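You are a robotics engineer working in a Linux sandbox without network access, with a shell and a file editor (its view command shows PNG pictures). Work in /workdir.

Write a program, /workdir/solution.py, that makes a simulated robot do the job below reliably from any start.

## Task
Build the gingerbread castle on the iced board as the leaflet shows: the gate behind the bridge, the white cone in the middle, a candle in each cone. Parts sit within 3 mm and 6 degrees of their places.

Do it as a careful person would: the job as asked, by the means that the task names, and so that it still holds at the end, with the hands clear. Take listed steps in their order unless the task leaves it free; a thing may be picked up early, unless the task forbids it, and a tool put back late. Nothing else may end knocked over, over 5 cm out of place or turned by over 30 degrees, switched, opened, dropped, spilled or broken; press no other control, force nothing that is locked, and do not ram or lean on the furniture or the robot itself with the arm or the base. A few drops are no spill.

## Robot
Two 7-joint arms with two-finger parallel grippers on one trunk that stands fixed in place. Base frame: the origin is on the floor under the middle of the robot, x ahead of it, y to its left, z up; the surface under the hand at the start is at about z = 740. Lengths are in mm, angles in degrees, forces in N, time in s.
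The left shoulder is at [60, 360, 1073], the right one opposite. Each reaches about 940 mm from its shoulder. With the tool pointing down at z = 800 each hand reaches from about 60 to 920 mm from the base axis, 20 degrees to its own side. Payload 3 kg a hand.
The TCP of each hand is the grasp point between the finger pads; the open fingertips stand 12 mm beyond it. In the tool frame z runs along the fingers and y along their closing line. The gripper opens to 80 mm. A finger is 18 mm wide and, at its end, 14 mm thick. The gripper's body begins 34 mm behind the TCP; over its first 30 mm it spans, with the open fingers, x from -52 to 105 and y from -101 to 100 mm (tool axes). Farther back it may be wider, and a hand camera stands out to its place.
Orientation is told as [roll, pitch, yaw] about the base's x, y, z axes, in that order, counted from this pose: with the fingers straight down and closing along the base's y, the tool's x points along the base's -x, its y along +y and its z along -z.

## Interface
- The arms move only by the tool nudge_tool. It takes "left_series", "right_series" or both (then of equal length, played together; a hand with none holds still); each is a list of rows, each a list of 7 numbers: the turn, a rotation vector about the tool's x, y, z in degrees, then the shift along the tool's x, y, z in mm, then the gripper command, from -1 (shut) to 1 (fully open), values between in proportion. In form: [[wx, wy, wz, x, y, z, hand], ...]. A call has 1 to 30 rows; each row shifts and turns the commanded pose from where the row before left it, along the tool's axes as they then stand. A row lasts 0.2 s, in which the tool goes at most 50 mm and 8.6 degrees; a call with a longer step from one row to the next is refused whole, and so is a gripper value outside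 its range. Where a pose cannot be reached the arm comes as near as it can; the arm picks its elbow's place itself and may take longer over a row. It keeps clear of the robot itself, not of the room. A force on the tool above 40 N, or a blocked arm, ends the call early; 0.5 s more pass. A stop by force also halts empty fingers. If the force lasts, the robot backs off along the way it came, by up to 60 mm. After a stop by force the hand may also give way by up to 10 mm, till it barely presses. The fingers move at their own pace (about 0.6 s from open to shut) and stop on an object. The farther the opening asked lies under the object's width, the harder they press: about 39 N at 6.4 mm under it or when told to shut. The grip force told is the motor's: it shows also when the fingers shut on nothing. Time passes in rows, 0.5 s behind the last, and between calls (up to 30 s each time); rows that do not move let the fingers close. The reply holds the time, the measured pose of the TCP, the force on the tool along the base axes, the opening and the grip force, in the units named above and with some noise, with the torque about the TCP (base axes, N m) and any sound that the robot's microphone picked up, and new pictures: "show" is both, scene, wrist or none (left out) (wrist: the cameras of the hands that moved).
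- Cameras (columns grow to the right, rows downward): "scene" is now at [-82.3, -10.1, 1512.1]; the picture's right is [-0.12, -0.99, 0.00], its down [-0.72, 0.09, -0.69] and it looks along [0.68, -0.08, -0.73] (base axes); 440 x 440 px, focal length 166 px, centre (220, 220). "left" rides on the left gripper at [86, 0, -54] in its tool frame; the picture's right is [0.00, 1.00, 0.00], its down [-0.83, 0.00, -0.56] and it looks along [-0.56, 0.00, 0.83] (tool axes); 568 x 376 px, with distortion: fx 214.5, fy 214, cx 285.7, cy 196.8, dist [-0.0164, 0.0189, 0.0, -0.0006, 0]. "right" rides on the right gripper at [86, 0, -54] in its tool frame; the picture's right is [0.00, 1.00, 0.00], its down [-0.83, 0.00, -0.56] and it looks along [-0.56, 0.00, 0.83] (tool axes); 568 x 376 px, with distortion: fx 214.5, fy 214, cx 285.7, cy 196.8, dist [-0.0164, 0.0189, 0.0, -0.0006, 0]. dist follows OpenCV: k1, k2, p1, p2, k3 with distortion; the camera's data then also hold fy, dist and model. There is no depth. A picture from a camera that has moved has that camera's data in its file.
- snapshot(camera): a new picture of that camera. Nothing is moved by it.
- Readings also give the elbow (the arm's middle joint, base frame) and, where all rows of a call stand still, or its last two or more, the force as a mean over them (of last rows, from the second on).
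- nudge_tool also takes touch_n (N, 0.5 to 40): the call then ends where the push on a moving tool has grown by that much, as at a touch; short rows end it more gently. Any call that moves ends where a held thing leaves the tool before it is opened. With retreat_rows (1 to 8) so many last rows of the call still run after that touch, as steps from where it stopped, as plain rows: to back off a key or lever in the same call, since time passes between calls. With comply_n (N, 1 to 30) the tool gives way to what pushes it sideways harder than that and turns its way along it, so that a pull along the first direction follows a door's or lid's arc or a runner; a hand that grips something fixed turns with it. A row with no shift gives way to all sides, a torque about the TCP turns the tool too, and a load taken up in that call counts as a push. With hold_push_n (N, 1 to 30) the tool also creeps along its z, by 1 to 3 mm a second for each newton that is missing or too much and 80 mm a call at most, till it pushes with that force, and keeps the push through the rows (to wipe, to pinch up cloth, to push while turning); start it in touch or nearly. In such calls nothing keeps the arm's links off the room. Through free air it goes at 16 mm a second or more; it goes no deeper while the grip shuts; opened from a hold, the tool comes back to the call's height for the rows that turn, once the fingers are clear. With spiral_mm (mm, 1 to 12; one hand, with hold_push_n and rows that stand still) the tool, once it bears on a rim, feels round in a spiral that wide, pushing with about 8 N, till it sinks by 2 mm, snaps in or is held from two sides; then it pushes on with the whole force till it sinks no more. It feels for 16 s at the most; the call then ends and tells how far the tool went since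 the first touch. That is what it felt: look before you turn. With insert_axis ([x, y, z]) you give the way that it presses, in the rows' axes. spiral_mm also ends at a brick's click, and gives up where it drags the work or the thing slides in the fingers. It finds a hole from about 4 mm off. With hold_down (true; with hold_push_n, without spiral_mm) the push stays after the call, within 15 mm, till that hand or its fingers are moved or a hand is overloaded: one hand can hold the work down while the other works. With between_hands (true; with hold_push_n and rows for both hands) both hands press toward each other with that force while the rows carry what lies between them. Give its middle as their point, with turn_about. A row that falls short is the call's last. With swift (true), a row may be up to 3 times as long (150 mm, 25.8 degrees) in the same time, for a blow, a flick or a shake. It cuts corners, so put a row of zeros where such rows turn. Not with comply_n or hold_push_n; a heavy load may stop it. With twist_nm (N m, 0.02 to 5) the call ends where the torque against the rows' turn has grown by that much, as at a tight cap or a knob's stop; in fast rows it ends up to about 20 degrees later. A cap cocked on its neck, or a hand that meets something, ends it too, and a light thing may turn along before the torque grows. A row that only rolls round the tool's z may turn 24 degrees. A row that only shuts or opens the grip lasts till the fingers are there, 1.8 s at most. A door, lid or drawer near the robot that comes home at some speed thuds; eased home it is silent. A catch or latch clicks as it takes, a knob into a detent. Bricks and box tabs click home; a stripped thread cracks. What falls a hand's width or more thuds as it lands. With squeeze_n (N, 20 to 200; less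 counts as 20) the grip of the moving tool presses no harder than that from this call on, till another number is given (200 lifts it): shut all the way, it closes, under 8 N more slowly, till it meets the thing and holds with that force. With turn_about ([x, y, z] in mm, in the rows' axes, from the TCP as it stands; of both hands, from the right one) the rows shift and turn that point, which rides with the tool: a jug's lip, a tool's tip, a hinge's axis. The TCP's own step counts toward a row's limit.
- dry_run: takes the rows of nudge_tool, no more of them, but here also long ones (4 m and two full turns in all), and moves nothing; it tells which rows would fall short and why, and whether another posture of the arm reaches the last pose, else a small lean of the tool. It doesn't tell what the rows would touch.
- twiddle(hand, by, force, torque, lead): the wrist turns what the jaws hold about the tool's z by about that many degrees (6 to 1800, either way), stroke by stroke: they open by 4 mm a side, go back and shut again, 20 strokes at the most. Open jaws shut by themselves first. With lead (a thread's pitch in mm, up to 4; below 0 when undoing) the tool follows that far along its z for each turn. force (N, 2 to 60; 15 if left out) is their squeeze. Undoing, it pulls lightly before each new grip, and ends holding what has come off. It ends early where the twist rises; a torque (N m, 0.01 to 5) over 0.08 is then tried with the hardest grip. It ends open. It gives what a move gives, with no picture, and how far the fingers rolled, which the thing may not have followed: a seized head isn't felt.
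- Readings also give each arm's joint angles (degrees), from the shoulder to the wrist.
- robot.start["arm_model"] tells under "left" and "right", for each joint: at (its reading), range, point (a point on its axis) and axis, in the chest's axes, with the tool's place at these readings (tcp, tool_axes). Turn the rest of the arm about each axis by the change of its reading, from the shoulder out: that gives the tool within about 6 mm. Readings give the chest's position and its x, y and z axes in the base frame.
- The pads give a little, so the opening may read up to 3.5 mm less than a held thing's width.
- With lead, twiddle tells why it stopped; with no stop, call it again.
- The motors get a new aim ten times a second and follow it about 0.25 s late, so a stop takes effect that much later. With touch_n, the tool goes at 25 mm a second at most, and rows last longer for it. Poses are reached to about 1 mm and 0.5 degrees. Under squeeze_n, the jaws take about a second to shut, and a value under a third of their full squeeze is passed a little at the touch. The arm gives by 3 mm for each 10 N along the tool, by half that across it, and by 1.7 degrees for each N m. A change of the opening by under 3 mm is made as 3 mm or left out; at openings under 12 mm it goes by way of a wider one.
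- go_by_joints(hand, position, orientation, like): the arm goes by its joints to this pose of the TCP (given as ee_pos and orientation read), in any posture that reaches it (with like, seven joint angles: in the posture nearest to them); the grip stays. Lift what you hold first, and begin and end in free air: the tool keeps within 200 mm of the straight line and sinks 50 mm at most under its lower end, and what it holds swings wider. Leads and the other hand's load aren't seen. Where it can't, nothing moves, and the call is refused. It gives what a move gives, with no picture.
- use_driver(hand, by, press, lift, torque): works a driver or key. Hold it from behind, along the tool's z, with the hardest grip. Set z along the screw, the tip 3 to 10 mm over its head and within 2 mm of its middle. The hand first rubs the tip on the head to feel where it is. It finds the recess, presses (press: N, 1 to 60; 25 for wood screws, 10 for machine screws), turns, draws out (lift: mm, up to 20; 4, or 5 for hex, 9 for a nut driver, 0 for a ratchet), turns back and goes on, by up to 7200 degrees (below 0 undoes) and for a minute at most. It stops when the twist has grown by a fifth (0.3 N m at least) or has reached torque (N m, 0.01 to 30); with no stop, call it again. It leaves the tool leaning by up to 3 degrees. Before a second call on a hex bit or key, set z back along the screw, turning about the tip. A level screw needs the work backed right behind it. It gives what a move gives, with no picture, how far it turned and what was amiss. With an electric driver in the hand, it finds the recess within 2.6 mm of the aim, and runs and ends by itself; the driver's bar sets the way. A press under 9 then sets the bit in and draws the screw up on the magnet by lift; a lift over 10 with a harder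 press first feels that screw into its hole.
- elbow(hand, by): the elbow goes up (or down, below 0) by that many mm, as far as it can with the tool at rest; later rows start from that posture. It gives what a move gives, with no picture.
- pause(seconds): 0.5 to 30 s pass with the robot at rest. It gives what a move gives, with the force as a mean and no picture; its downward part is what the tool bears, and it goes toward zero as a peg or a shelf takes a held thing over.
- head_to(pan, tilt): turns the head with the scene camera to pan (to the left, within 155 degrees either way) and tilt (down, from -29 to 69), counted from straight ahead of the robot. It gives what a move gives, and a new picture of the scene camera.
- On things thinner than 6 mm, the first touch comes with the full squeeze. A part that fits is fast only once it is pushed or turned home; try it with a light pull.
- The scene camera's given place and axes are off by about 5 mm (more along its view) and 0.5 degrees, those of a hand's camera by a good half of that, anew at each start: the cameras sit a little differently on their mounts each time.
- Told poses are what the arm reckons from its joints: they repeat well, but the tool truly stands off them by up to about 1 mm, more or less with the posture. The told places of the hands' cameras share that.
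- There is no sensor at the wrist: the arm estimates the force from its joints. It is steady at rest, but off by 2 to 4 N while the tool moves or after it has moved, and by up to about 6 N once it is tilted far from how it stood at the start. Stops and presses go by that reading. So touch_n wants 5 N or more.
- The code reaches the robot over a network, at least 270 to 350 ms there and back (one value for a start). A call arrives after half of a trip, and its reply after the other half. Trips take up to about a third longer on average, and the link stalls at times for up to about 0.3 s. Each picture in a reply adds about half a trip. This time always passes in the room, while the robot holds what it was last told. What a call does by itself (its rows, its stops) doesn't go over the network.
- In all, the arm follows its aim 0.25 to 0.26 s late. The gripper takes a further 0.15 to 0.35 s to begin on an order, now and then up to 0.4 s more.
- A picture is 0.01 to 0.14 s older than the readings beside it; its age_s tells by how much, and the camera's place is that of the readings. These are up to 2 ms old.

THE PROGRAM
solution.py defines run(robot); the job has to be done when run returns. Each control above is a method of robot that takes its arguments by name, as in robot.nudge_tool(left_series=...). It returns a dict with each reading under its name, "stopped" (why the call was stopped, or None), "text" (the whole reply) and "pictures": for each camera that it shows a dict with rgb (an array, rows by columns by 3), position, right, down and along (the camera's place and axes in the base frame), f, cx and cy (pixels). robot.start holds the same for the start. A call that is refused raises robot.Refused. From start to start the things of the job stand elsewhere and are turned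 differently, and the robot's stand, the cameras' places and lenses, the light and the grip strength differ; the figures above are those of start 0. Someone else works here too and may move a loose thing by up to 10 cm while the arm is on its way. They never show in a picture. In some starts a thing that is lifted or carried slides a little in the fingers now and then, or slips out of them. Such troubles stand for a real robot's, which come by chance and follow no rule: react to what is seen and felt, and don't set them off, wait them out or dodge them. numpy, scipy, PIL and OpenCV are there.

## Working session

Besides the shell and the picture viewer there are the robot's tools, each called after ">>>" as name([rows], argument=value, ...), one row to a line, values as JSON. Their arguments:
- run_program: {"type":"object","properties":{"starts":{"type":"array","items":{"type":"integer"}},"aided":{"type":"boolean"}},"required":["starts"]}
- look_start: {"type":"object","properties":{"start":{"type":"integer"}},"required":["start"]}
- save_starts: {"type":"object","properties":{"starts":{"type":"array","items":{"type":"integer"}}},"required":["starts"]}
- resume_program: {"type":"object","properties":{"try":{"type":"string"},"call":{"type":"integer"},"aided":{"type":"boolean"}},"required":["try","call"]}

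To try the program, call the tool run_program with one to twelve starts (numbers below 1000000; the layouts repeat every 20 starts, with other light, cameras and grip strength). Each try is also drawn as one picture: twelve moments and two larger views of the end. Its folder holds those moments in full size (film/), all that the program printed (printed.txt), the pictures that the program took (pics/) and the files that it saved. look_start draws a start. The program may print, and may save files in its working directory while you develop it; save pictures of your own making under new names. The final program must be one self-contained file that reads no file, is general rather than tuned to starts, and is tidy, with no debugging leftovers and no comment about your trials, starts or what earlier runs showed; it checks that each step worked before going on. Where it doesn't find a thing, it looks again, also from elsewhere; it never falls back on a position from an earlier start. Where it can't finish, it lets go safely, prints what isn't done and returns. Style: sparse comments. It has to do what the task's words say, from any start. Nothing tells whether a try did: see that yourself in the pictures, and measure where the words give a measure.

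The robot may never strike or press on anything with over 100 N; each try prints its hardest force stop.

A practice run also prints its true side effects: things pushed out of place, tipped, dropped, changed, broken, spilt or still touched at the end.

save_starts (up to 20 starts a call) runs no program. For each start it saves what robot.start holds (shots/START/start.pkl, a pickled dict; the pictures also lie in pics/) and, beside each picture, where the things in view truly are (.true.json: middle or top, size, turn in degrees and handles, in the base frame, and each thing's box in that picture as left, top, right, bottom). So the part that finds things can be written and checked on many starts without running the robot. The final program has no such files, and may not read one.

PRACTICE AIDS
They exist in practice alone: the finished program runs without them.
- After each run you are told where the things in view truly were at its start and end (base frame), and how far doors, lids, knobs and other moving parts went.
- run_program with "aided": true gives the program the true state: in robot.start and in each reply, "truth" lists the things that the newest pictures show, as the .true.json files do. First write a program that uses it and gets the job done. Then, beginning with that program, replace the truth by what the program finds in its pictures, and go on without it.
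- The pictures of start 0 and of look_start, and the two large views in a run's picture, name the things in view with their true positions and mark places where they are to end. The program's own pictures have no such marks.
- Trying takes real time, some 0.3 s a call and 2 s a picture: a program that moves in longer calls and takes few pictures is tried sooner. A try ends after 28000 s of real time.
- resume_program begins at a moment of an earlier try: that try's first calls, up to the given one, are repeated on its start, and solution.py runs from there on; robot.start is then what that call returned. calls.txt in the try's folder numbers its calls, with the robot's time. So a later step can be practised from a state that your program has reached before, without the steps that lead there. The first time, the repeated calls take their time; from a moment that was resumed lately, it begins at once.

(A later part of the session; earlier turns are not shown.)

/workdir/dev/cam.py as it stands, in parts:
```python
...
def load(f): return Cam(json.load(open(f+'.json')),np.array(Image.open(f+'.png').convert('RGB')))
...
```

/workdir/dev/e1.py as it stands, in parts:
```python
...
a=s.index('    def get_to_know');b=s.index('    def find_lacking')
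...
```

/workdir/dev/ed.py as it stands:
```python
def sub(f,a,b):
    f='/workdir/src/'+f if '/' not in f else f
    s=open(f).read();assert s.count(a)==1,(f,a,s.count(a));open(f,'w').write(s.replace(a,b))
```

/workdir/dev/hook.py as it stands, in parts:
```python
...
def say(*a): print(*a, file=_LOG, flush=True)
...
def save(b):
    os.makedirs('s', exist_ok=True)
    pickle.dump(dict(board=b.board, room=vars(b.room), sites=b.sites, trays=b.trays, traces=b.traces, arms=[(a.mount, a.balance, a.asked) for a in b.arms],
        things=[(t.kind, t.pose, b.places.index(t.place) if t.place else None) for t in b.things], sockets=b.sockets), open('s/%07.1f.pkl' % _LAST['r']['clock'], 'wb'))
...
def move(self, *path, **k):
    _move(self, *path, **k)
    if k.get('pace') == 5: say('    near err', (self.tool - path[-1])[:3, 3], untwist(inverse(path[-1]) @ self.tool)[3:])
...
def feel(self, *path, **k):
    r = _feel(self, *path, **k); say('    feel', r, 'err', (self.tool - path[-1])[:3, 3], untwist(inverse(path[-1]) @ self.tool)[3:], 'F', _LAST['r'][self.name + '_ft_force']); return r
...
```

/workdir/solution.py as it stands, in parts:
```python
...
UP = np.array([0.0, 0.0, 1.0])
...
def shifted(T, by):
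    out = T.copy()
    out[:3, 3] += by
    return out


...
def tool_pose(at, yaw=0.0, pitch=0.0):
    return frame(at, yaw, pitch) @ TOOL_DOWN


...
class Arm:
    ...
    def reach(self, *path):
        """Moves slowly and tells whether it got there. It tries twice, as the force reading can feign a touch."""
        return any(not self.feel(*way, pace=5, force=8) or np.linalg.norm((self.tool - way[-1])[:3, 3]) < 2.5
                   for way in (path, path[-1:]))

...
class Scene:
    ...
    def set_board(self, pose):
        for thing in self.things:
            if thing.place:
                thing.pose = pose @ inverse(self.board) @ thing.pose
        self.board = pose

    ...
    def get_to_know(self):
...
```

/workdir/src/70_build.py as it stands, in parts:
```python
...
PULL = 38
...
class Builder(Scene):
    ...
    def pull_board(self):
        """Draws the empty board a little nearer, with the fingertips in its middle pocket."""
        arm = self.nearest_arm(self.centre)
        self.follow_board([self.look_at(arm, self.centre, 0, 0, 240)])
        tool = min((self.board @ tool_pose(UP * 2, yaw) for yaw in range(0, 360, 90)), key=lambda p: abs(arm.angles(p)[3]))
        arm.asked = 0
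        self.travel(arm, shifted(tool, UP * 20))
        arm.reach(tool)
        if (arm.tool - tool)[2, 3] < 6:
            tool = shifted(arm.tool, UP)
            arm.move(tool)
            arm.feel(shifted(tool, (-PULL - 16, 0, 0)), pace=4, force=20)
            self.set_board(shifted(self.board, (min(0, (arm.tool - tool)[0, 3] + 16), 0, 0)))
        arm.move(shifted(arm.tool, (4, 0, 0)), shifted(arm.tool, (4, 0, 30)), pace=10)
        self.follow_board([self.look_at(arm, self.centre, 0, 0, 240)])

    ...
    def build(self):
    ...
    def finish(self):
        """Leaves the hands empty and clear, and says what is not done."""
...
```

>>> run_program(starts=[17,14], aided=true)

```text
start 17: the program ran to its end; ended at 129 s after 52 calls; force stops 0; side effects: none; picture: runs/025_start17/film.png
truly, at the start (base frame, mm): iced cake board middle [709.0, -93.0, 749.0], turned -83.0 degrees; big gingerbread tower middle [820.0, 212.0, 800.0], turned -88.0 degrees; grooved gingerbread tower middle [816.0, 302.0, 790.0], turned -88.0 degrees; grooved gingerbread tower middle [824.0, 122.0, 790.0], turned -88.0 degrees; grooved gingerbread tower middle [736.0, 298.0, 790.0], turned 2.0 degrees; grooved gingerbread tower middle [744.0, 119.0, 790.0], turned 92.0 degrees; gingerbread gate panel middle [768.0, -432.0, 777.0], turned -89.0 degrees; gingerbread window panel middle [826.0, -431.0, 777.0], turned -89.0 degrees; gingerbread window panel middle [710.0, -433.0, 777.0], turned -89.0 degrees; gingerbread window panel middle [652.0, -434.0, 777.0], turned -89.0 degrees; pink wafer cone middle [659.0, 295.0, 769.0], turned -88.0 degrees; birthday candle middle [585.0, -355.0, 772.0], turned -89.0 degrees; pink wafer cone middle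 [667.0, 115.0, 769.0], turned -88.0 degrees; birthday candle middle [586.0, -395.0, 772.0], turned -89.0 degrees; pink wafer cone middle [586.0, 292.0, 769.0], turned -88.0 degrees; birthday candle middle [586.0, -435.0, 772.0], turned -89.0 degrees
truly, at the end (base frame, mm): iced cake board middle [667.0, -94.0, 749.0], turned -83.0 degrees; big gingerbread tower middle [820.0, 212.0, 800.0], turned -88.0 degrees; grooved gingerbread tower middle [816.0, 302.0, 790.0], turned -88.0 degrees; grooved gingerbread tower middle [824.0, 122.0, 790.0], turned -88.0 degrees; grooved gingerbread tower middle [736.0, 298.0, 790.0], turned 2.0 degrees; grooved gingerbread tower middle [744.0, 119.0, 790.0], turned 92.0 degrees; gingerbread gate panel middle [768.0, -432.0, 777.0], turned -89.0 degrees; gingerbread window panel middle [826.0, -431.0, 777.0], turned -89.0 degrees; gingerbread window panel middle [710.0, -433.0, 777.0], turned -89.0 degrees; gingerbread window panel middle [652.0, -434.0, 777.0], turned -89.0 degrees; pink wafer cone middle [659.0, 295.0, 769.0], turned -88.0 degrees; birthday candle middle [585.0, -355.0, 772.0], turned -89.0 degrees; pink wafer cone middle [667.0, 115.0, 769.0], turned -88.0 degrees; birthday candle middle [586.0, -395.0, 772.0], turned -89.0 degrees; pink wafer cone middle [586.0, 292.0, 769.0], turned -88.0 degrees; birthday candle middle [586.0, -435.0, 772.0], turned -89.0 degrees
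128.5

start 14: the program ran to its end; ended at 134 s after 52 calls; force stops 0; side effects: none; picture: runs/025_start14/film.png
truly, at the start (base frame, mm): iced cake board middle [713.0, -189.0, 749.0], turned -83.0 degrees; big gingerbread tower middle [769.0, 117.0, 800.0], turned -92.0 degrees; grooved gingerbread tower middle [773.0, 207.0, 790.0], turned -92.0 degrees; grooved gingerbread tower middle [765.0, 27.0, 790.0], turned -92.0 degrees; grooved gingerbread tower middle [693.0, 210.0, 790.0], turned -2.0 degrees; grooved gingerbread tower middle [685.0, 30.0, 790.0], turned 88.0 degrees; gingerbread gate panel middle [720.0, -490.0, 777.0], turned -91.0 degrees; gingerbread window panel middle [778.0, -491.0, 777.0], turned -91.0 degrees; gingerbread window panel middle [662.0, -489.0, 777.0], turned -91.0 degrees; gingerbread window panel middle [604.0, -489.0, 777.0], turned -91.0 degrees; pink wafer cone middle [616.0, 214.0, 769.0], turned -92.0 degrees; birthday candle middle [539.0, -408.0, 772.0], turned -91.0 degrees; pink wafer cone middle [608.0, 34.0, 769.0], turned -92.0 degrees; birthday candle middle [539.0, -448.0, 772.0], turned -91.0 degrees; pink wafer cone middle [543.0, 217.0, 769.0], turned -92.0 degrees; birthday candle middle [538.0, -488.0, 772.0], turned -91.0 degrees
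truly, at the end (base frame, mm): iced cake board middle [665.0, -189.0, 749.0], turned -81.0 degrees; big gingerbread tower middle [769.0, 117.0, 800.0], turned -92.0 degrees; grooved gingerbread tower middle [773.0, 207.0, 790.0], turned -92.0 degrees; grooved gingerbread tower middle [765.0, 27.0, 790.0], turned -92.0 degrees; grooved gingerbread tower middle [693.0, 210.0, 790.0], turned -2.0 degrees; grooved gingerbread tower middle [685.0, 30.0, 790.0], turned 88.0 degrees; gingerbread gate panel middle [720.0, -490.0, 777.0], turned -91.0 degrees; gingerbread window panel middle [778.0, -491.0, 777.0], turned -91.0 degrees; gingerbread window panel middle [662.0, -489.0, 777.0], turned -91.0 degrees; gingerbread window panel middle [604.0, -489.0, 777.0], turned -91.0 degrees; pink wafer cone middle [616.0, 214.0, 769.0], turned -92.0 degrees; birthday candle middle [539.0, -408.0, 772.0], turned -91.0 degrees; pink wafer cone middle [608.0, 34.0, 769.0], turned -92.0 degrees; birthday candle middle [539.0, -448.0, 772.0], turned -91.0 degrees; pink wafer cone middle [543.0, 217.0, 769.0], turned -92.0 degrees; birthday candle middle [538.0, -488.0, 772.0], turned -91.0 degrees
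134.1
```

```bash
cd /workdir; for s in 17 14; do tail -16 runs/025_start$s/log.txt; echo; done
```

```text
  look 11 left [706.7 229.8 959.3] [  0.   20.2 -71.9] open 79.9 t=71 elb [ 282.  269. 1294.]
  look 12 left [681.2 189.5 955.7] [-0.1 10.  48. ] open 79.9 t=78 elb [ 263.  296. 1321.]
  search 4.8s [('keep', 820, 211, 744, 2, 0), ('tower', 744, 118, 744, 92, 0), ('tower', 816, 301, 744, -87, 0), ('tower', 736, 298, 743, 3, 0), ('tower', 824, 121, 743, -87, 0), ('white cone', 663, 204, 744, 0, 0), ('pink cone', 659, 295, 744, 0, 0), ('pink cone', 586, 292, 744, 0, 0), ('pink cone', 666, 115, 744, 0, 0), ('pink cone', 590, 201, 744, 0, 0), ('bridge', 740, 208, 743, 92, 0)] unsure []
  look 13 right [ 663.5 -110.9  904.1] [ 0.1  0.2 22.2] open 79.9 t=92 elb [ 278. -297. 1307.]
      fit board [-0.9 -0.3 -0.2 -0.   0.   0. ] q0.90 n526 sd [0.1 0.1 0.2 0.1 0.1 0.1] T(d[ 0.4 -0.9  0.2] yaw-83 tilt0)
    stop right stopped in row 5 (right hand): touch [] [-0.3, 1.4, 0.6] t=101 [730.4 -89.7 764. ] open 0.0
    feel True err [ 0.1 -0.4  4.2] [-0.1  0.  -0. ] F [-0.3, 1.4, 0.6]
    stop right stopped in row 1 (right hand): touch [] [-0.3, 1.6, 0.4] t=102 [730.3 -89.7 764. ] open 0.0
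    feel True err [-0.  -0.4  4.2] [-0.1  0.  -0. ] F [-0.3, 1.6, 0.4]
    feel False err [0.4 0.  0. ] [0.  0.1 0. ] F [1.2, 0.8, 0.4]
  look 14 right [ 626.9 -111.9  902.3] [ 0.  -0.2 23.7] open 79.6 t=114 elb [ 248. -280. 1328.]
      fit board [ 0.7 -4.8 -0.6  0.   0.  -0. ] q0.86 n527 sd [0.1 0.1 0.2 0.1 0.1 0.1] T(d[ 0.7 -0.5  0.6] yaw-83 tilt0)
board [666.3 -93.5 757.4]
    stop right stopped in row 16 (right hand): touch [] [-0.5, 0.9, 4.8] t=122 [733.1 -85.5 770. ] open 0.0
    feel True err [ 0.4 -0.6  7.5] [ 0.2 -0.1  0. ] F [-0.5, 0.9, 4.8]
icing [733.1 -85.5 770. ]

  look 12 left [681.1  99.6 954.9] [ 0.1 10.1 40.3] open 80.0 t=83 elb [ 269.  249. 1298.]
  search 4.8s [('keep', 768, 117, 744, -2, 0), ('tower', 685, 30, 744, 87, 0), ('tower', 692, 210, 743, -2, 0), ('tower', 772, 207, 744, -92, 0), ('tower', 765, 27, 743, -92, 0), ('pink cone', 542, 216, 744, 0, 0), ('pink cone', 538, 126, 744, 0, 0), ('pink cone', 615, 213, 744, 0, 0), ('pink cone', 608, 33, 744, 0, 0), ('white cone', 611, 123, 744, 0, 0), ('bridge', 689, 120, 743, 87, 0)] unsure []
  look 13 right [ 666.1 -201.7  901.1] [ 0.3  0.3 14.3] open 80.0 t=97 elb [ 268. -325. 1322.]
      fit board [ 0.4 -0.1 -0.   0.   0.  -0.1] q0.90 n524 sd [0.1 0.1 0.2 0.1 0.1 0.1] T(d[ 0.1 -0.3  0. ] yaw-83 tilt0)
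    stop right stopped in row 4 (right hand): touch [] [0.0, -0.3, -0.9] t=106 [ 735.2 -185.6  764.1] open 0.0
    feel True err [0.6 0.5 4.1] [0.1 0.  0.1] F [0.0, -0.3, -0.9]
    feel False err [0.  0.1 4.1] [0.2 0.  0.1] F [0.2, 0.8, 6.1]
    feel False err [ 0.7 -0.2 -0.8] [ 0.   0.1 -0.3] F [3.1, 0.4, 1.7]
  look 14 right [ 628.5 -201.3  903.7] [-0.  -0.1 15.3] open 79.6 t=120 elb [ 238. -313. 1342.]
      fit board [-0.1  0.   0.   0.   0.   0. ] q0.17 n524 sd [0.2 0.7 0.4 0.1 0.1 0.1] T(d[-10.6  -0.3  -0. ] yaw-81 tilt0)
      fit board [ -1.9 -10.2  -0.1   0.   -0.    1.7] q0.90 n526 sd [0.1 0.1 0.2 0.1 0.1 0.1] T(d[-0.3 -0.3  0.1] yaw-81 tilt0)
      fit board [ 0.9  1.7 -0.1  0.  -0.  -1.5] q0.90 n526 sd [0.1 0.1 0.2 0.1 0.1 0.1] T(d[-0.3 -0.3  0.1] yaw-81 tilt0)
board [ 665.3 -188.7  757.9]
    stop right stopped in row 17 (right hand): touch [] [0.1, -0.1, -0.4] t=128 [ 732.  -179.1  770.1] open 0.0
    feel True err [ 0.5 -0.3  7.2] [ 0.1 -0.1  0. ] F [0.1, -0.1, -0.4]
icing [ 732.  -179.1  770.1]
```

```bash
cd /workdir; python3 - <<'E'
import sys; sys.path.insert(0,'dev')
from ed import sub
sub('src/70_build.py', "tool_pose(UP * 2, yaw) for yaw", "tool_pose(UP * 8.5, yaw) for yaw")
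sub('src/70_build.py', """        arm.reach(tool)
        if (arm.tool - tool)[2, 3] < 6:
            tool = shifted(arm.tool, UP)
            arm.move(tool)
            arm.feel(shifted(tool, (-PULL - 16, 0, 0)), pace=4, force=20)
            self.set_board(shifted(self.board, (min(0, (arm.tool - tool)[0, 3] + 16), 0, 0)))
""", """        if arm.reach(tool):
            arm.feel(shifted(tool, (-PULL - 13, 0, 0)), pace=4, force=20)
            self.set_board(shifted(self.board, (min(0, (arm.tool - tool)[0, 3] + 13), 0, 0)))
""")
E
cat > dev/r3.py <<'E'
def run(robot):
    b = Builder(robot); b.get_to_know(); b.begun = True
    b.pull_board(); say('board', b.centre)
    b.build(); b.finish()
    print(_LAST['r']['clock'])
E
cat src/[0-9]*.py dev/hook.py dev/r3.py > solution.py
```

```text
(no output)
```

>>> run_program(starts=[17,14], aided=true)

```text
start 17: the program ran to its end; ended at 1026 s after 512 calls; force stops 0; side effects: none; picture: runs/026_start17/film.png
truly, at the start (base frame, mm): iced cake board middle [709.0, -93.0, 749.0], turned -83.0 degrees; big gingerbread tower middle [820.0, 212.0, 800.0], turned -88.0 degrees; grooved gingerbread tower middle [816.0, 302.0, 790.0], turned -88.0 degrees; grooved gingerbread tower middle [824.0, 122.0, 790.0], turned -88.0 degrees; grooved gingerbread tower middle [736.0, 298.0, 790.0], turned 2.0 degrees; grooved gingerbread tower middle [744.0, 119.0, 790.0], turned 92.0 degrees; gingerbread gate panel middle [768.0, -432.0, 777.0], turned -89.0 degrees; gingerbread window panel middle [826.0, -431.0, 777.0], turned -89.0 degrees; gingerbread window panel middle [710.0, -433.0, 777.0], turned -89.0 degrees; gingerbread window panel middle [652.0, -434.0, 777.0], turned -89.0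 degrees; pink wafer cone middle [659.0, 295.0, 769.0], turned -88.0 degrees; birthday candle middle [585.0, -355.0, 772.0], turned -89.0 degrees; pink wafer cone middle [667.0, 115.0, 769.0], turned -88.0 degrees; birthday candle middle [586.0, -395.0, 772.0], turned -89.0 degrees; pink wafer cone middle [586.0, 292.0, 769.0], turned -88.0 degrees; birthday candle middle [586.0, -435.0, 772.0], turned -89.0 degrees
truly, at the end (base frame, mm): iced cake board middle [670.0, -94.0, 749.0], turned -83.0 degrees; big gingerbread tower middle [691.0, -91.0, 808.0], turned -172.0 degrees; grooved gingerbread tower middle [639.0, -160.0, 798.0], turned 7.0 degrees; grooved gingerbread tower middle [622.0, -37.0, 798.0], turned -83.0 degrees; grooved gingerbread tower middle [746.0, -21.0, 798.0], turned -173.0 degrees; grooved gingerbread tower middle [761.0, -145.0, 798.0], turned 97.0 degrees; gingerbread gate panel middle [630.0, -97.0, 791.0], turned -82.0 degrees; gingerbread window panel middle [685.0, -29.0, 791.0], turned -173.0 degrees; gingerbread window panel middle [753.0, -83.0, 791.0], turned -83.0 degrees; gingerbread window panel middle [700.0, -153.0, 791.0], turned -173.0 degrees; pink wafer cone middle [638.0, -160.0, 862.0], turned -80.0 degrees; birthday candle middle [761.0, -146.0, 901.0], turned -66.0 degrees; pink wafer cone middle [761.0, -146.0, 862.0], turned -113.0 degrees; pink wafer cone middle [622.0, -37.0, 862.0], turned -126.0 degrees; pink wafer cone middle [746.0, -22.0, 862.0], turned -65.0 degrees; birthday candle middle [622.0, -37.0, 901.0], turned -52.0 degrees
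The castle is built.
1026.0

start 14: the program ran to its end; ended at 1144 s after 524 calls; force stops 0; side effects: none; picture: runs/026_start14/film.png
truly, at the start (base frame, mm): iced cake board middle [713.0, -189.0, 749.0], turned -83.0 degrees; big gingerbread tower middle [769.0, 117.0, 800.0], turned -92.0 degrees; grooved gingerbread tower middle [773.0, 207.0, 790.0], turned -92.0 degrees; grooved gingerbread tower middle [765.0, 27.0, 790.0], turned -92.0 degrees; grooved gingerbread tower middle [693.0, 210.0, 790.0], turned -2.0 degrees; grooved gingerbread tower middle [685.0, 30.0, 790.0], turned 88.0 degrees; gingerbread gate panel middle [720.0, -490.0, 777.0], turned -91.0 degrees; gingerbread window panel middle [778.0, -491.0, 777.0], turned -91.0 degrees; gingerbread window panel middle [662.0, -489.0, 777.0], turned -91.0 degrees; gingerbread window panel middle [604.0, -489.0, 777.0], turned -91.0 degrees; pink wafer cone middle [616.0, 214.0, 769.0], turned -92.0 degrees; birthday candle middle [539.0, -408.0, 772.0], turned -91.0 degrees; pink wafer cone middle [608.0, 34.0, 769.0], turned -92.0 degrees; birthday candle middle [539.0, -448.0, 772.0], turned -91.0 degrees; pink wafer cone middle [543.0, 217.0, 769.0], turned -92.0 degrees; birthday candle middle [538.0, -488.0, 772.0], turned -91.0 degrees
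truly, at the end (base frame, mm): iced cake board middle [674.0, -190.0, 749.0], turned -83.0 degrees; big gingerbread tower middle [697.0, -187.0, 808.0], turned -173.0 degrees; grooved gingerbread tower middle [628.0, -133.0, 798.0], turned -83.0 degrees; grooved gingerbread tower middle [751.0, -118.0, 798.0], turned -173.0 degrees; grooved gingerbread tower middle [641.0, -257.0, 798.0], turned 7.0 degrees; grooved gingerbread tower middle [766.0, -241.0, 798.0], turned 97.0 degrees; gingerbread gate panel middle [634.0, -195.0, 791.0], turned -84.0 degrees; gingerbread window panel middle [758.0, -180.0, 791.0], turned -83.0 degrees; gingerbread window panel middle [704.0, -249.0, 791.0], turned -173.0 degrees; gingerbread window panel middle [688.0, -125.0, 791.0], turned -174.0 degrees; pink wafer cone middle [628.0, -132.0, 862.0], turned -116.0 degrees; birthday candle middle [539.0, -408.0, 772.0], turned -91.0 degrees; pink wafer cone middle [766.0, -241.0, 862.0], turned -115.0 degrees; birthday candle middle [539.0, -448.0, 772.0], turned -91.0 degrees; birthday candle middle [538.0, -488.0, 772.0], turned -91.0 degrees; pink wafer cone middle [751.0, -118.0, 862.0], turned -63.0 degrees
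Setback: the left arm was stopped: stopped in row 5 (left hand): the held thing left the tool; the commanded pose is now the measured one.
Setback: a pink cone is not where it was.
Setback: not found: pink cone.
Setback: not found: pink cone.
Setback: not found: pink cone.
Setback: not found: pink cone.
Setback: not found: pink cone.
Not done, not in place: 1 x pink cone, 1 x white cone, 5 x candle
1143.5
```

```bash
cd /workdir; grep -n -B14 -A22 "SLIP" runs/026_start14/log.txt | cut -c1-230
```

```text
(no output)
```

View /workdir/runs/026_start14/film.png

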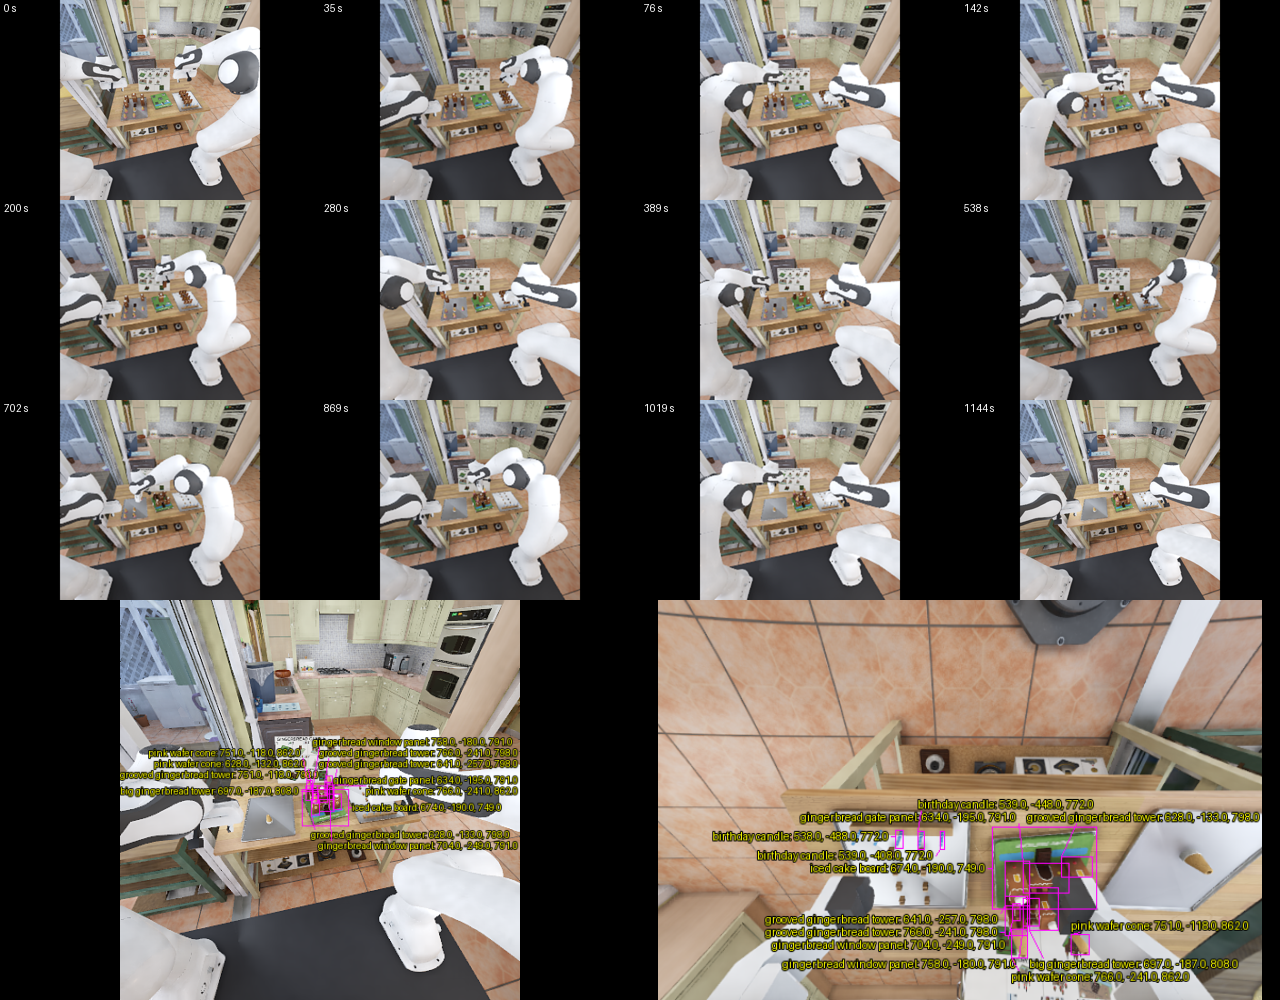

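```bash
cd /workdir; grep -n -B16 -A22 "left the tool" runs/026_start14/log.txt | grep -v "fit board" | cut -c1-230 | head -70
```

```text
118-      fit tower [ 0.1  0.   0.   0.1 -0.2  0. ] q0.73 n102 sd [0.2 0.2 0.2 0.3 0.2 0.4] T(d[ 0.6 -0.4 -0.2] yaw7 tilt0)
120-    feel False err [ 0.9 -0.8 -0.1] [-0.1  0.1  0.1] F [-0.2, 0.0, -1.4]
121-    near err [-0.3  0.5 -0.1] [ 0.  -0.3  0.1]
122-    stop right stopped in row 6 (right hand): touch [] [-0.2, -0.2, 0.3] t=335 [ 640.8 -256.5  815.1] open 36.0
123-    feel True err [-0.7 -0.4  1.3] [0.3 0.3 0.1] F [-0.2, -0.2, 0.3]
124-  look 42 right [ 641.2 -256.3  877.3] [-0.3 -0.2 96.3] open 50.0 t=340 elb [ 259. -351. 1332.]
126-PLAN 1 tower left direct cost 0.5 grasp 0 [  0.  -92.2] [  0.  -83.6] short 0.0 0.0s
127-  look 43 left [772.7 206.6 869.3] [  0.    0.2 -92.1] open 58.0 t=350 elb [ 327.  260. 1232.]
128-      fit tower [ 0.   0.1  0.1 -0.  -0.   0.1] q0.73 n133 sd [0.3 0.1 0.3 0.  0.  0.5] T(d[ 0.3  0.  -0.6] yaw-92 tilt0)
129-      fit tower [ 0.1  0.1  0.1 -0.  -0.   0.2] q0.73 n133 sd [0.4 0.1 0.4 0.  0.  0.6] T(d[ 0.3  0.1 -0.6] yaw-92 tilt0)
130-    feel False err [ 0.5 -0.5 -0.2] [ 0.1 -0.3  0.1] F [1.1, 0.9, 1.8]
131-  look 44 left [773.1 206.4 807. ] [ -0.1  -0.3 -92.1] open 58.0 t=355 elb [ 342.  255. 1199.]
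132-      fit tower [-0.1 -0.2  0.1  0.  -0.  -0.2] q0.77 n119 sd [0.2 0.1 0.1 0.  0.  0.4] T(d[ 0.5 -0.1 -0.7] yaw-92 tilt0)
133-      fit tower [-0.2 -0.2  0.1  0.  -0.  -0.3] q0.77 n119 sd [0.3 0.1 0.1 0.  0.  0.4] T(d[ 0.5 -0.1 -0.7] yaw-92 tilt0)
134:    stop left stopped in row 5 (left hand): the held thing left the tool [] [0.3, 0.3, 1.2] t=361 [772.7 206.2 927.1] open 21.6
135:TROUBLE the left arm was stopped: stopped in row 5 (left hand): the held thing left the tool; the commanded pose is now the measured one call 167
136-  look 45 left [670.4 228.9 952.6] [ -0.2  -5.1 -12.3] open 79.6 t=370 elb [ 231.  311. 1347.]
137-  look 46 left [769.7 214.7 960.2] [  0.2  20.  -71.8] open 79.6 t=374 elb [ 334.  276. 1229.]
138-  look 47 left [744.2 175.6 955.7] [-0.1 10.3 47.8] open 79.6 t=380 elb [ 309.  280. 1269.]
139-  search 0.7s [('tower', 773, 205, 744, -93, 0)] unsure []
140-PLAN 1 tower left direct cost 0.0 grasp 0 [ -0.  -93.3] [  0.  -83.6] short 0.0 0.0s
141-  look 48 left [773.9 205.8 868.8] [ -0.1   0.  -93.1] open 59.6 t=390 elb [ 337.  298. 1235.]
142-      fit tower [ 0.1  0.2  0.1 -0.   0.   0.2] q0.74 n134 sd [0.3 0.1 0.3 0.  0.  0.5] T(d[ 0.3  0.4 -0.6] yaw-93 tilt0)
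143-      fit tower [ 0.3  0.2  0.1 -0.  -0.   0.4] q0.74 n134 sd [0.4 0.1 0.4 0.  0.  0.6] T(d[ 0.2  0.5 -0.6] yaw-93 tilt0)
144-    feel False err [0.1 0.4 0.3] [ 0.1  0.  -0.1] F [0.8, 2.1, 2.1]
145-  look 49 left [773.8 205.9 807.6] [ -0.1   0.  -93.1] open 59.6 t=395 elb [ 352.  296. 1205.]
146-      fit tower [-0.3 -0.  -0.2  0.  -0.   0.1] q0.74 n119 sd [0.2 0.1 0.1 0.  0.  0.3] T(d[ 0.3  0.  -0.4] yaw-93 tilt0)
147-      fit tower [-0.4 -0.  -0.2  0.  -0.   0.1] q0.74 n119 sd [0.3 0.1 0.1 0.  0.  0.4] T(d[ 0.3 -0.1 -0.5] yaw-93 tilt0)
148-  look 50 left [ 627.6 -132.8  964.9] [  0.    0.2 -83.8] open 36.0 t=405 elb [ 274.  183. 1244.]
149-      fit tower [ 0.1  0.1 -0.   0.1  0.   0. ] q0.86 n100 sd [0.2 0.2 0.2 0.2 0.2 0.4] T(d[ 0.4 -0.2  0.3] yaw-84 tilt0)
151-    feel False err [-0.5  0.3 -0.2] [ 0.3 -0.1 -0.1] F [1.4, 1.9, 1.3]
152-  look 51 left [ 627.3 -132.3  833.3] [ -0.1   0.3 -83.3] open 36.0 t=410 elb [ 294.  168. 1195.]
153-      fit tower [ 0.2  0.  -0.  -0.  -0.1 -0. ] q0.81 n101 sd [0.3 0.2 0.2 0.1 0.3 0.4] T(d[-0.3  0.3 -0.1] yaw-83 tilt0)
155-    feel False err [ 0.   0.5 -0.2] [ 0.3 -0.1  0. ] F [0.4, 1.5, 0.1]
156-    near err [-0.3 -0.5  0.6] [-0.2 -0.3  0. ]
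157-    feel False err [ 0.5 -0.2  1.5] [0.1 0.3 0. ] F [-0.6, 1.4, 4.1]
```

```bash
cd /workdir; grep -n -B30 -A22 "pink cone is not where" runs/026_start14/log.txt | cut -c1-230 | head -70
```

```text
323-    feel False err [ 0.3 -0.1  1. ] [ 0.2  0.1 -0.2] F [-0.1, -0.3, 0.0]
324-  look 100 right [ 642.5 -255.7  876.5] [-0.2  0.3 51.8] open 30.4 t=789 elb [ 257. -329. 1332.]
325-      fit pink cone [-0.1 -0.   0.1  0.  -0.  -0. ] q0.80 n73 sd [0.3 0.1 0.3 0.3 0.5 0.5] T(d[ 0.   0.4 -0.2] yaw-86 tilt0)
326-      fit board [ 0.1 -0.3  0.4 -0.   0.  -0. ] q0.68 n584 sd [0.1 0.1 0.2 0.1 0.1 0.1] T(d[-0.2  0.  -0.4] yaw-83 tilt0)
327-    feel False err [-0.4  0.4 -0. ] [-0.2  0.3  0.3] F [-0.2, 0.7, -0.1]
328-    near err [ 0.1 -1.2 -1.5] [ 0.  -0.4 -0.2]
329-    feel False err [0.3 0.1 1.8] [-0.2  0.2  0.3] F [-1.8, -0.1, 3.6]
330-  look 101 right [ 641.9 -255.4  917.4] [ 0.2  0.5 51.3] open 43.6 t=801 elb [ 238. -332. 1346.]
331-      fit board [ 0.2  0.3  0.5 -0.  -0.  -0. ] q0.68 n929 sd [0.1 0.1 0.2 0.1 0.1 0.1] T(d[-0.5  0.2 -0.5] yaw-83 tilt0)
332-PLAN 10 pink cone left direct cost 0.5 grasp 0 [ -0. -60.] [ -0.  -83.5] short 0.0 0.2s
333-  look 102 left [615.9 215.9 826.8] [  0.3   0.3 -59.5] open 44.8 t=810 elb [ 261.  279. 1317.]
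334-      fit pink cone [ 0.5  0.4  0.3 -0.   0.   0. ] q0.63 n132 sd [0.3 0.2 0.4 0.  0.  0. ] T(d[-0.2  0.4  0.1] yaw-92 tilt0)
335-      fit pink cone [ 0.9  0.4  0.  -0.   0.   0. ] q0.65 n132 sd [0.4 0.2 0.5 0.  0.  0. ] T(d[-0.5  0.7  0.4] yaw-92 tilt0)
336-    feel False err [ 0.4 -0.2 -0.1] [ 0.1 -0.1  0. ] F [0.1, 1.6, 1.4]
337-  look 103 left [616.5 213.3 762.3] [ -0.1  -0.1 -60. ] open 44.8 t=815 elb [ 294.  266. 1281.]
338-      fit pink cone [ 0.  -0.4  0.2  0.  -0.   0. ] q0.58 n110 sd [0.3 0.1 0.3 0.  0.  0. ] T(d[ 0.2  0.6 -0. ] yaw-92 tilt0)
339-      fit pink cone [-0.  -0.4  0.2  0.  -0.   0. ] q0.58 n110 sd [0.4 0.1 0.3 0.  0.  0. ] T(d[ 0.2  0.6 -0.1] yaw-92 tilt0)
340-  look 104 left [ 626.6 -133.3  942.7] [  0.1  -0.2 -83.5] open 31.2 t=825 elb [ 270.  173. 1240.]
341-      fit pink cone [-0.2  0.   0.   0.   0.  -0. ] q0.88 n79 sd [0.3 0.1 0.3 0.3 0.5 0.5] T(d[ 0.5 -0.3 -0.5] yaw-116 tilt0)
342-      fit board [-1.1 -0.2  0.3 -0.1 -0.   0.1] q0.64 n949 sd [0.2 0.1 0.2 0.1 0.1 0.1] T(d[-0.2 -0.9 -0.3] yaw-83 tilt0)
343-    feel False err [ 0.  -0.2 -0.2] [0.3 0.1 0.1] F [0.8, 2.7, 0.8]
344-  look 105 left [ 627.4 -132.7  875.2] [ -0.3   0.  -83.5] open 31.2 t=830 elb [ 279.  163. 1214.]
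345-      fit pink cone [-0.2  0.   0.   0.   0.   0. ] q0.86 n79 sd [0.3 0.1 0.3 0.3 0.5 0.5] T(d[-0.4  0.1  0. ] yaw-116 tilt0)
346-      fit board [ 0.1  0.5  0.6 -0.   0.  -0.1] q0.59 n599 sd [0.2 0.1 0.2 0.1 0.1 0.1] T(d[-0.7 -0.9 -0.6] yaw-83 tilt0)
347-    feel False err [-0.2  0.7 -0.2] [-0.1 -0.1  0.1] F [0.3, 1.9, 1.7]
348-    near err [-0.6 -0.3 -0.1] [-0.1 -0.   0.1]
349-    feel False err [ 0.7 -0.3  1.7] [0.3 0.1 0.1] F [1.8, 2.3, 4.2]
350-  look 106 left [ 627.9 -132.7  918.5] [ -0.3   0.  -83.5] open 44.4 t=840 elb [ 273.  169. 1231.]
351-      fit board [ 0.  -0.2  0.3 -0.1 -0.  -0.1] q0.52 n1055 sd [0.2 0.1 0.2 0.1 0.1 0.1] T(d[-0.5 -0.8 -0.4] yaw-83 tilt0)
352-  GONE [('pink cone', array([ 641.9, -255.3,  837.4]))]
353:TROUBLE a pink cone is not where it was call 407
354-  look 107 right [ 538.6 -273.6  952.6] [-0.2 -4.8 10.2] open 79.6 t=848 elb [ 129. -346. 1392.]
355-  look 108 right [ 639.4 -262.8  959.4] [ 0.1 19.9 70.3] open 79.6 t=852 elb [ 243. -327. 1342.]
356-  look 109 right [ 614.3 -222.2  955. ] [  0.    9.7 -49.6] open 79.6 t=858 elb [ 214. -328. 1359.]
357-  search 0.3s [] unsure []
358-  look 110 right [ 573.5 -217.5  952.7] [ 0.2 -5.1 15.2] open 79.6 t=864 elb [ 165. -333. 1381.]
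359-  look 111 right [ 672.3 -196.4  959.9] [ 0.1 19.8 75.5] open 79.6 t=869 elb [ 271. -300. 1315.]
360-  look 112 right [ 644.2 -158.9  955.4] [ -0.6   9.9 -44.1] open 79.6 t=875 elb [ 244. -300. 1336.]
361-  search 0.3s [] unsure []
362-  look 113 right [ 608.5 -481.   951.3] [  0.3  -5.4 -12.6] open 79.6 t=882 elb [ 188. -389. 1372.]
363-  look 114 right [ 707.9 -509.2  960.4] [ 0.1 20.1 47.7] open 79.6 t=886 elb [ 298. -408. 1291.]
364-  look 115 right [ 700.  -463.   954.8] [  0.2  10.3 -72.3] open 79.6 t=892 elb [ 273. -394. 1318.]
365-  search 0.3s [] unsure []
366-  look 116 left [614.4 162.9 952.5] [ -0.3  -4.9 -19.4] open 80.0 t=901 elb [ 196.  291. 1362.]
367-  look 117 left [711.4 134.  960.1] [  0.   20.  -79.6] open 80.0 t=905 elb [ 290.  235. 1268.]
368-  look 118 left [679.6  98.9 955.6] [ 0.2  9.8 40.1] open 80.0 t=913 elb [ 270.  255. 1300.]
369-  search 0.1s [] unsure []
370-TROUBLE not found: pink cone call 435
371-  look 119 right [ 573.4 -216.3  953.3] [-0.  -4.9 15.6] open 79.6 t=922 elb [ 165. -333. 1381.]
372-  look 120 right [ 672.4 -197.7  959.3] [-0.1 19.8 75.4] open 79.6 t=927 elb [ 271. -299. 1315.]
373-  look 121 right [ 644.6 -158.7  955.3] [  0.   10.3 -44.4] open 79.6 t=932 elb [ 244. -300. 1336.]
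374-  search 0.3s [] unsure []
375-  look 122 right [ 610.  -481.2  954.1] [ -0.   -5.2 -12.3] open 79.6 t=939 elb [ 187. -392. 1372.]
```

```bash
cd /workdir; cat dev/fin.py; python3 - <<'E'
import pickle, numpy as np
from PIL import Image
ims=[]
for n in (101,104,106,107,108,109):
    d=pickle.load(open(f'runs/026_start14/v/{n:03d}.pkl','rb'))
    print(n,[(t['name'][:10],t['centre'],t['tilt']) for t in d['truth'] if 'cone' in t['name']])
    ims.append(np.asarray(d['pic']['rgb'])[::-1,::-1])
Image.fromarray(np.vstack([np.hstack(ims[:3]),np.hstack(ims[3:])]).astype('uint8')).save('dev/a.png')
E
```

```text
# crops of the last inspection looks: fin.py PREFIX [first last]
exec(open('/workdir/dev/data.py').read())
runs=sorted(x.split('/')[-1] for x in glob.glob(f'/workdir/runs/{sys.argv[1]}*'))
if len(sys.argv)>2: runs=runs[int(sys.argv[2]):int(sys.argv[3])]
ims=[]
for run in runs:
    n=max(int(f[-7:-4]) for f in glob.glob(f'/workdir/runs/{run}/v/*.pkl'))
    for k in (n-2,n-1):
        v,d=loadv(run,k);c=v.project(apply(d['board'],[(0,-15,60)]))[0].astype(int)
        im=np.pad(v.rgb,((150,150),(150,150),(0,0)))[c[1]+150-95:c[1]+150+95,c[0]+150-105:c[0]+150+105]
        im=cv2.resize(np.ascontiguousarray(im[::-1,::-1]).astype(np.uint8),None,fx=1.6,fy=1.6,interpolation=cv2.INTER_CUBIC)
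        cv2.putText(im,run[-3:],(4,16),0,.55,(255,255,0),2);ims.append(im)
montage(ims,4,rot=False)
101 [('pink wafer', [616.0, 214.0, 769.0], 0), ('pink wafer', [766.0, -241.0, 862.0], 0), ('pink wafer', [642.0, -256.0, 862.0], 0)]
104 [('pink wafer', [627.0, -133.0, 949.0], 0), ('pink wafer', [766.0, -241.0, 862.0], 0), ('pink wafer', [642.0, -256.0, 862.0], 0), ('pink wafer', [751.0, -118.0, 862.0], 0), ('white wafe', [612.0, 124.0, 769.0], 0)]
106 [('pink wafer', [628.0, -132.0, 862.0], 0), ('pink wafer', [766.0, -241.0, 862.0], 0), ('pink wafer', [699.0, -233.0, 771.0], 104), ('pink wafer', [751.0, -118.0, 862.0], 0)]
107 [('pink wafer', [628.0, -132.0, 862.0], 0), ('pink wafer', [766.0, -241.0, 862.0], 0), ('pink wafer', [699.0, -233.0, 771.0], 104)]
108 [('pink wafer', [628.0, -132.0, 862.0], 0), ('pink wafer', [766.0, -241.0, 862.0], 0), ('pink wafer', [699.0, -233.0, 771.0], 104)]
109 [('pink wafer', [628.0, -132.0, 862.0], 0), ('pink wafer', [766.0, -241.0, 862.0], 0), ('pink wafer', [699.0, -233.0, 771.0], 104)]
```

View /workdir/dev/a.png

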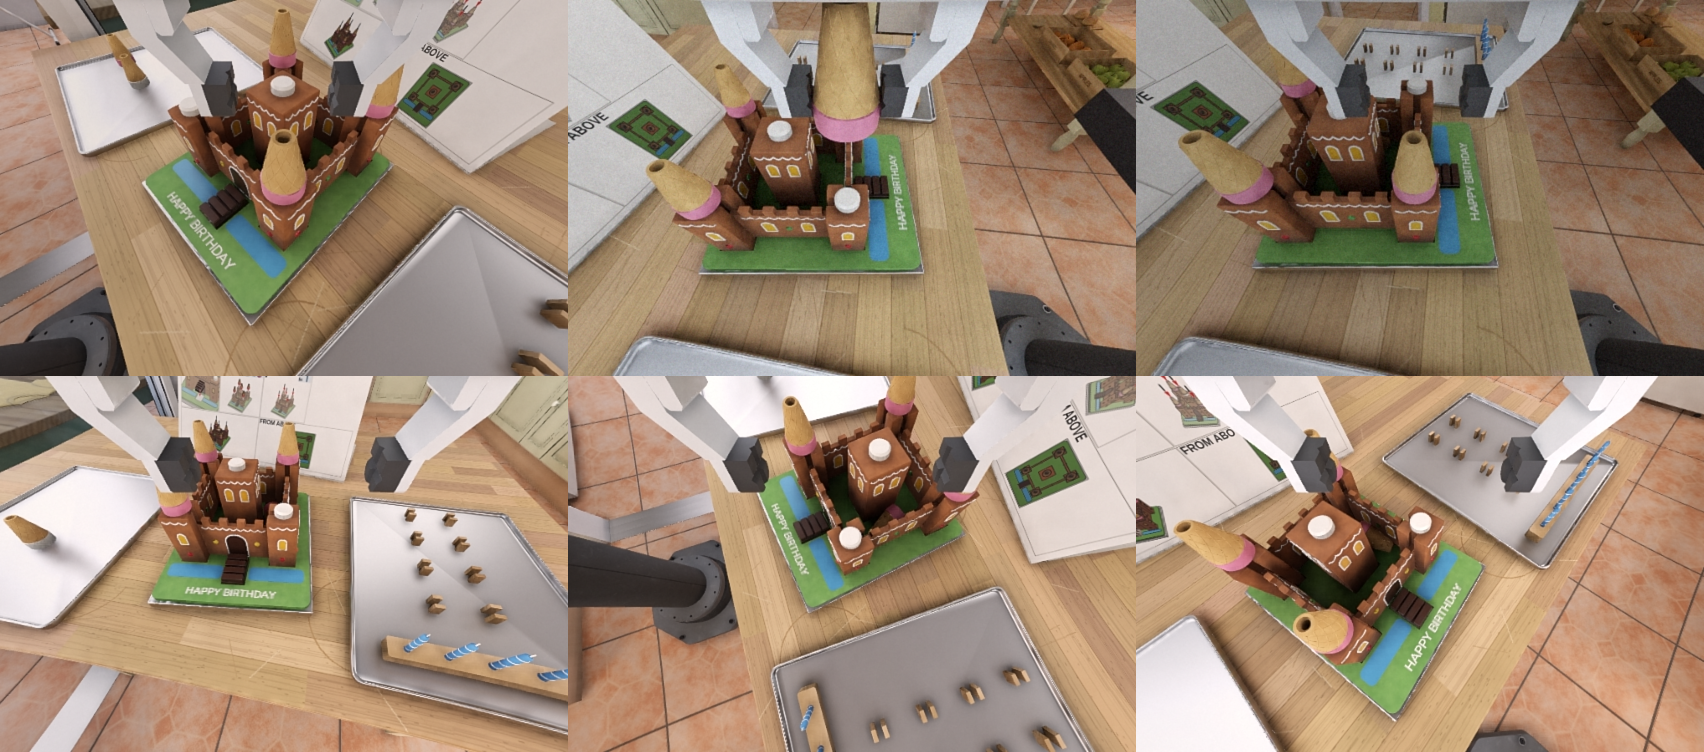

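```bash
cd /workdir; python3 - <<'E'
import pickle, numpy as np, cv2
from PIL import Image
ims=[]
for n in (104,105,106):
    d=pickle.load(open(f'runs/026_start14/v/{n:03d}.pkl','rb'))
    print(n,d['clock'],[(t['name'][:10],t['centre'],t['tilt'],t['yaw']) for t in d['truth'] if 'cone' in t['name'] or 'tower' in t['name'] or 'panel' in t['name']])
    ims.append(np.asarray(d['pic']['rgb'])[::-1,::-1])
Image.fromarray(np.hstack(ims).astype('uint8')).save('dev/a.png')
E
grep -n " 8[2-4][0-9]\.[0-9] s" runs/026_start14/calls.txt; ls runs/026_start14/film; grep -l "" runs/026_start14/printed.txt; cat runs/026_start14/printed.txt | head -20
```

```text
104 824.9 [('big ginger', [697.0, -187.0, 808.0], 0, -173.0), ('grooved gi', [628.0, -133.0, 798.0], 0, -83.0), ('grooved gi', [751.0, -118.0, 798.0], 0, -173.0), ('grooved gi', [642.0, -257.0, 798.0], 0, 7.0), ('grooved gi', [766.0, -241.0, 798.0], 0, 97.0), ('gingerbrea', [634.0, -195.0, 791.0], 0, -84.0), ('gingerbrea', [758.0, -180.0, 791.0], 0, -83.0), ('gingerbrea', [704.0, -249.0, 791.0], 0, -173.0), ('gingerbrea', [688.0, -125.0, 791.0], 0, -174.0), ('pink wafer', [627.0, -133.0, 949.0], 0, -116.0), ('pink wafer', [766.0, -241.0, 862.0], 0, -115.0), ('pink wafer', [642.0, -256.0, 862.0], 0, -86.0), ('pink wafer', [751.0, -118.0, 862.0], 0, -63.0), ('white wafe', [612.0, 124.0, 769.0], 0, -92.0)]
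105 829.8 [('big ginger', [697.0, -187.0, 808.0], 0, -173.0), ('grooved gi', [628.0, -133.0, 798.0], 0, -83.0), ('grooved gi', [751.0, -118.0, 798.0], 0, -173.0), ('grooved gi', [642.0, -257.0, 798.0], 0, 7.0), ('grooved gi', [766.0, -241.0, 798.0], 0, 97.0), ('gingerbrea', [634.0, -195.0, 791.0], 0, -84.0), ('gingerbrea', [758.0, -180.0, 791.0], 0, -83.0), ('gingerbrea', [704.0, -249.0, 791.0], 0, -173.0), ('gingerbrea', [688.0, -125.0, 791.0], 0, -174.0), ('pink wafer', [627.0, -132.0, 882.0], 0, -116.0), ('pink wafer', [766.0, -241.0, 862.0], 0, -115.0), ('pink wafer', [642.0, -256.0, 862.0], 0, -86.0), ('pink wafer', [751.0, -118.0, 862.0], 0, -63.0)]
106 839.9 [('big ginger', [697.0, -187.0, 808.0], 0, -173.0), ('grooved gi', [628.0, -133.0, 798.0], 0, -83.0), ('grooved gi', [751.0, -118.0, 798.0], 0, -173.0), ('grooved gi', [641.0, -257.0, 798.0], 0, 7.0), ('grooved gi', [766.0, -241.0, 798.0], 0, 97.0), ('gingerbrea', [634.0, -195.0, 791.0], 0, -84.0), ('gingerbrea', [758.0, -180.0, 791.0], 0, -83.0), ('gingerbrea', [704.0, -249.0, 791.0], 0, -173.0), ('gingerbrea', [688.0, -125.0, 791.0], 0, -174.0), ('pink wafer', [628.0, -132.0, 862.0], 0, -116.0), ('pink wafer', [766.0, -241.0, 862.0], 0, -115.0), ('pink wafer', [699.0, -233.0, 771.0], 104, -62.0), ('pink wafer', [751.0, -118.0, 862.0], 0, -63.0)]
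396:396 821.0 s nudge_tool
397:397 823.9 s nudge_tool
398:398 824.9 s nudge_tool
399:399 827.0 s nudge_tool
400:400 828.8 s nudge_tool
401:401 829.8 s nudge_tool
402:402 831.5 s nudge_tool
403:403 832.6 s nudge_tool
404:404 834.8 s nudge_tool
405:405 836.2 s nudge_tool
406:406 838.8 s nudge_tool
407:407 839.9 s nudge_tool
408:408 844.0 s nudge_tool
409:409 846.5 s nudge_tool
410:410 847.6 s nudge_tool
00_0s.png
01_35s.png
02_76s.png
03_142s.png
04_200s.png
05_280s.png
06_389s.png
07_538s.png
08_702s.png
09_869s.png
10_1019s.png
11_1144s.png
runs/026_start14/printed.txt
Setback: the left arm was stopped: stopped in row 5 (left hand): the held thing left the tool; the commanded pose is now the measured one.
Setback: a pink cone is not where it was.
Setback: not found: pink cone.
Setback: not found: pink cone.
Setback: not found: pink cone.
Setback: not found: pink cone.
Setback: not found: pink cone.
Not done, not in place: 1 x pink cone, 1 x white cone, 5 x candle
1143.5
```

View /workdir/dev/a.png

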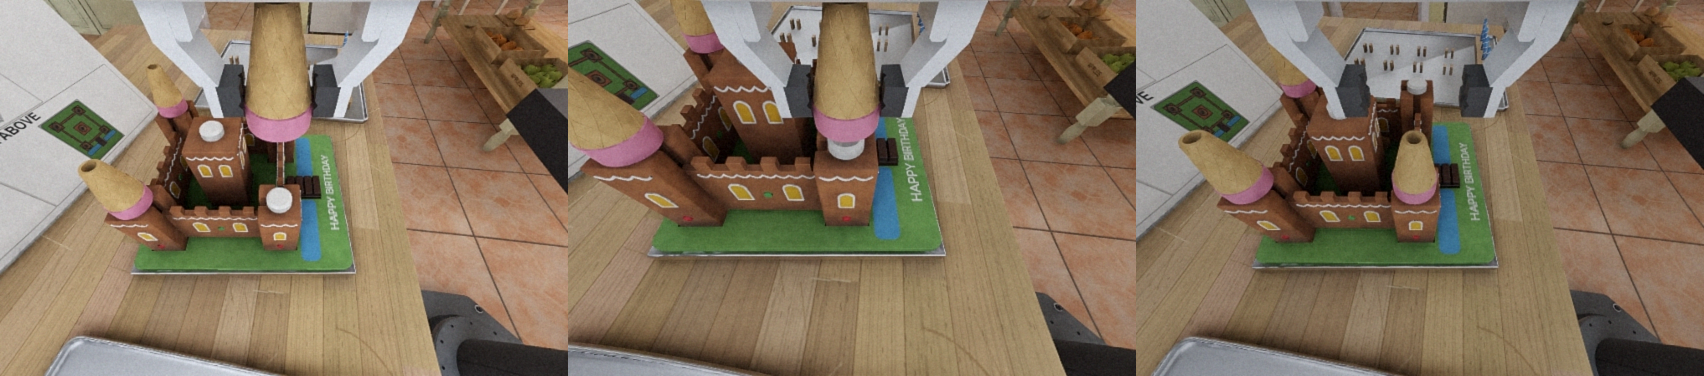

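```bash
cd /workdir; cp solution.py dev/sol026.py; cat > solution.py <<'E'
import numpy as np
def run(robot):
    def tell(r, tag):
        cones = [(t['centre'], t['tilt']) for t in r.get('truth') or [] if 'pink' in t['name']]
        print(tag, r['clock'], r['left_ee_pos'], r['left_ft_force'], r['right_ee_pos'], r['stopped'], [c for c in cones if c[0][1] < -200 and c[0][0] < 740])
    tell(robot.start, 'start')
    def go(dz, g, n=1, **k):
        tell(robot.nudge_tool(left_series=[[0, 0, 0, 0, 0, dz, g]] * n, squeeze_n=20, show='both', **k), 'dz %g' % (dz * n))
    go(3.6, -1, 2, touch_n=8); go(2.5, -1)
    for _ in range(3): go(2, -1, 2, touch_n=6)
    go(0, 0.1)
    for _ in range(4): go(-4, 0.1, 4)
E
```

```text
(no output)
```

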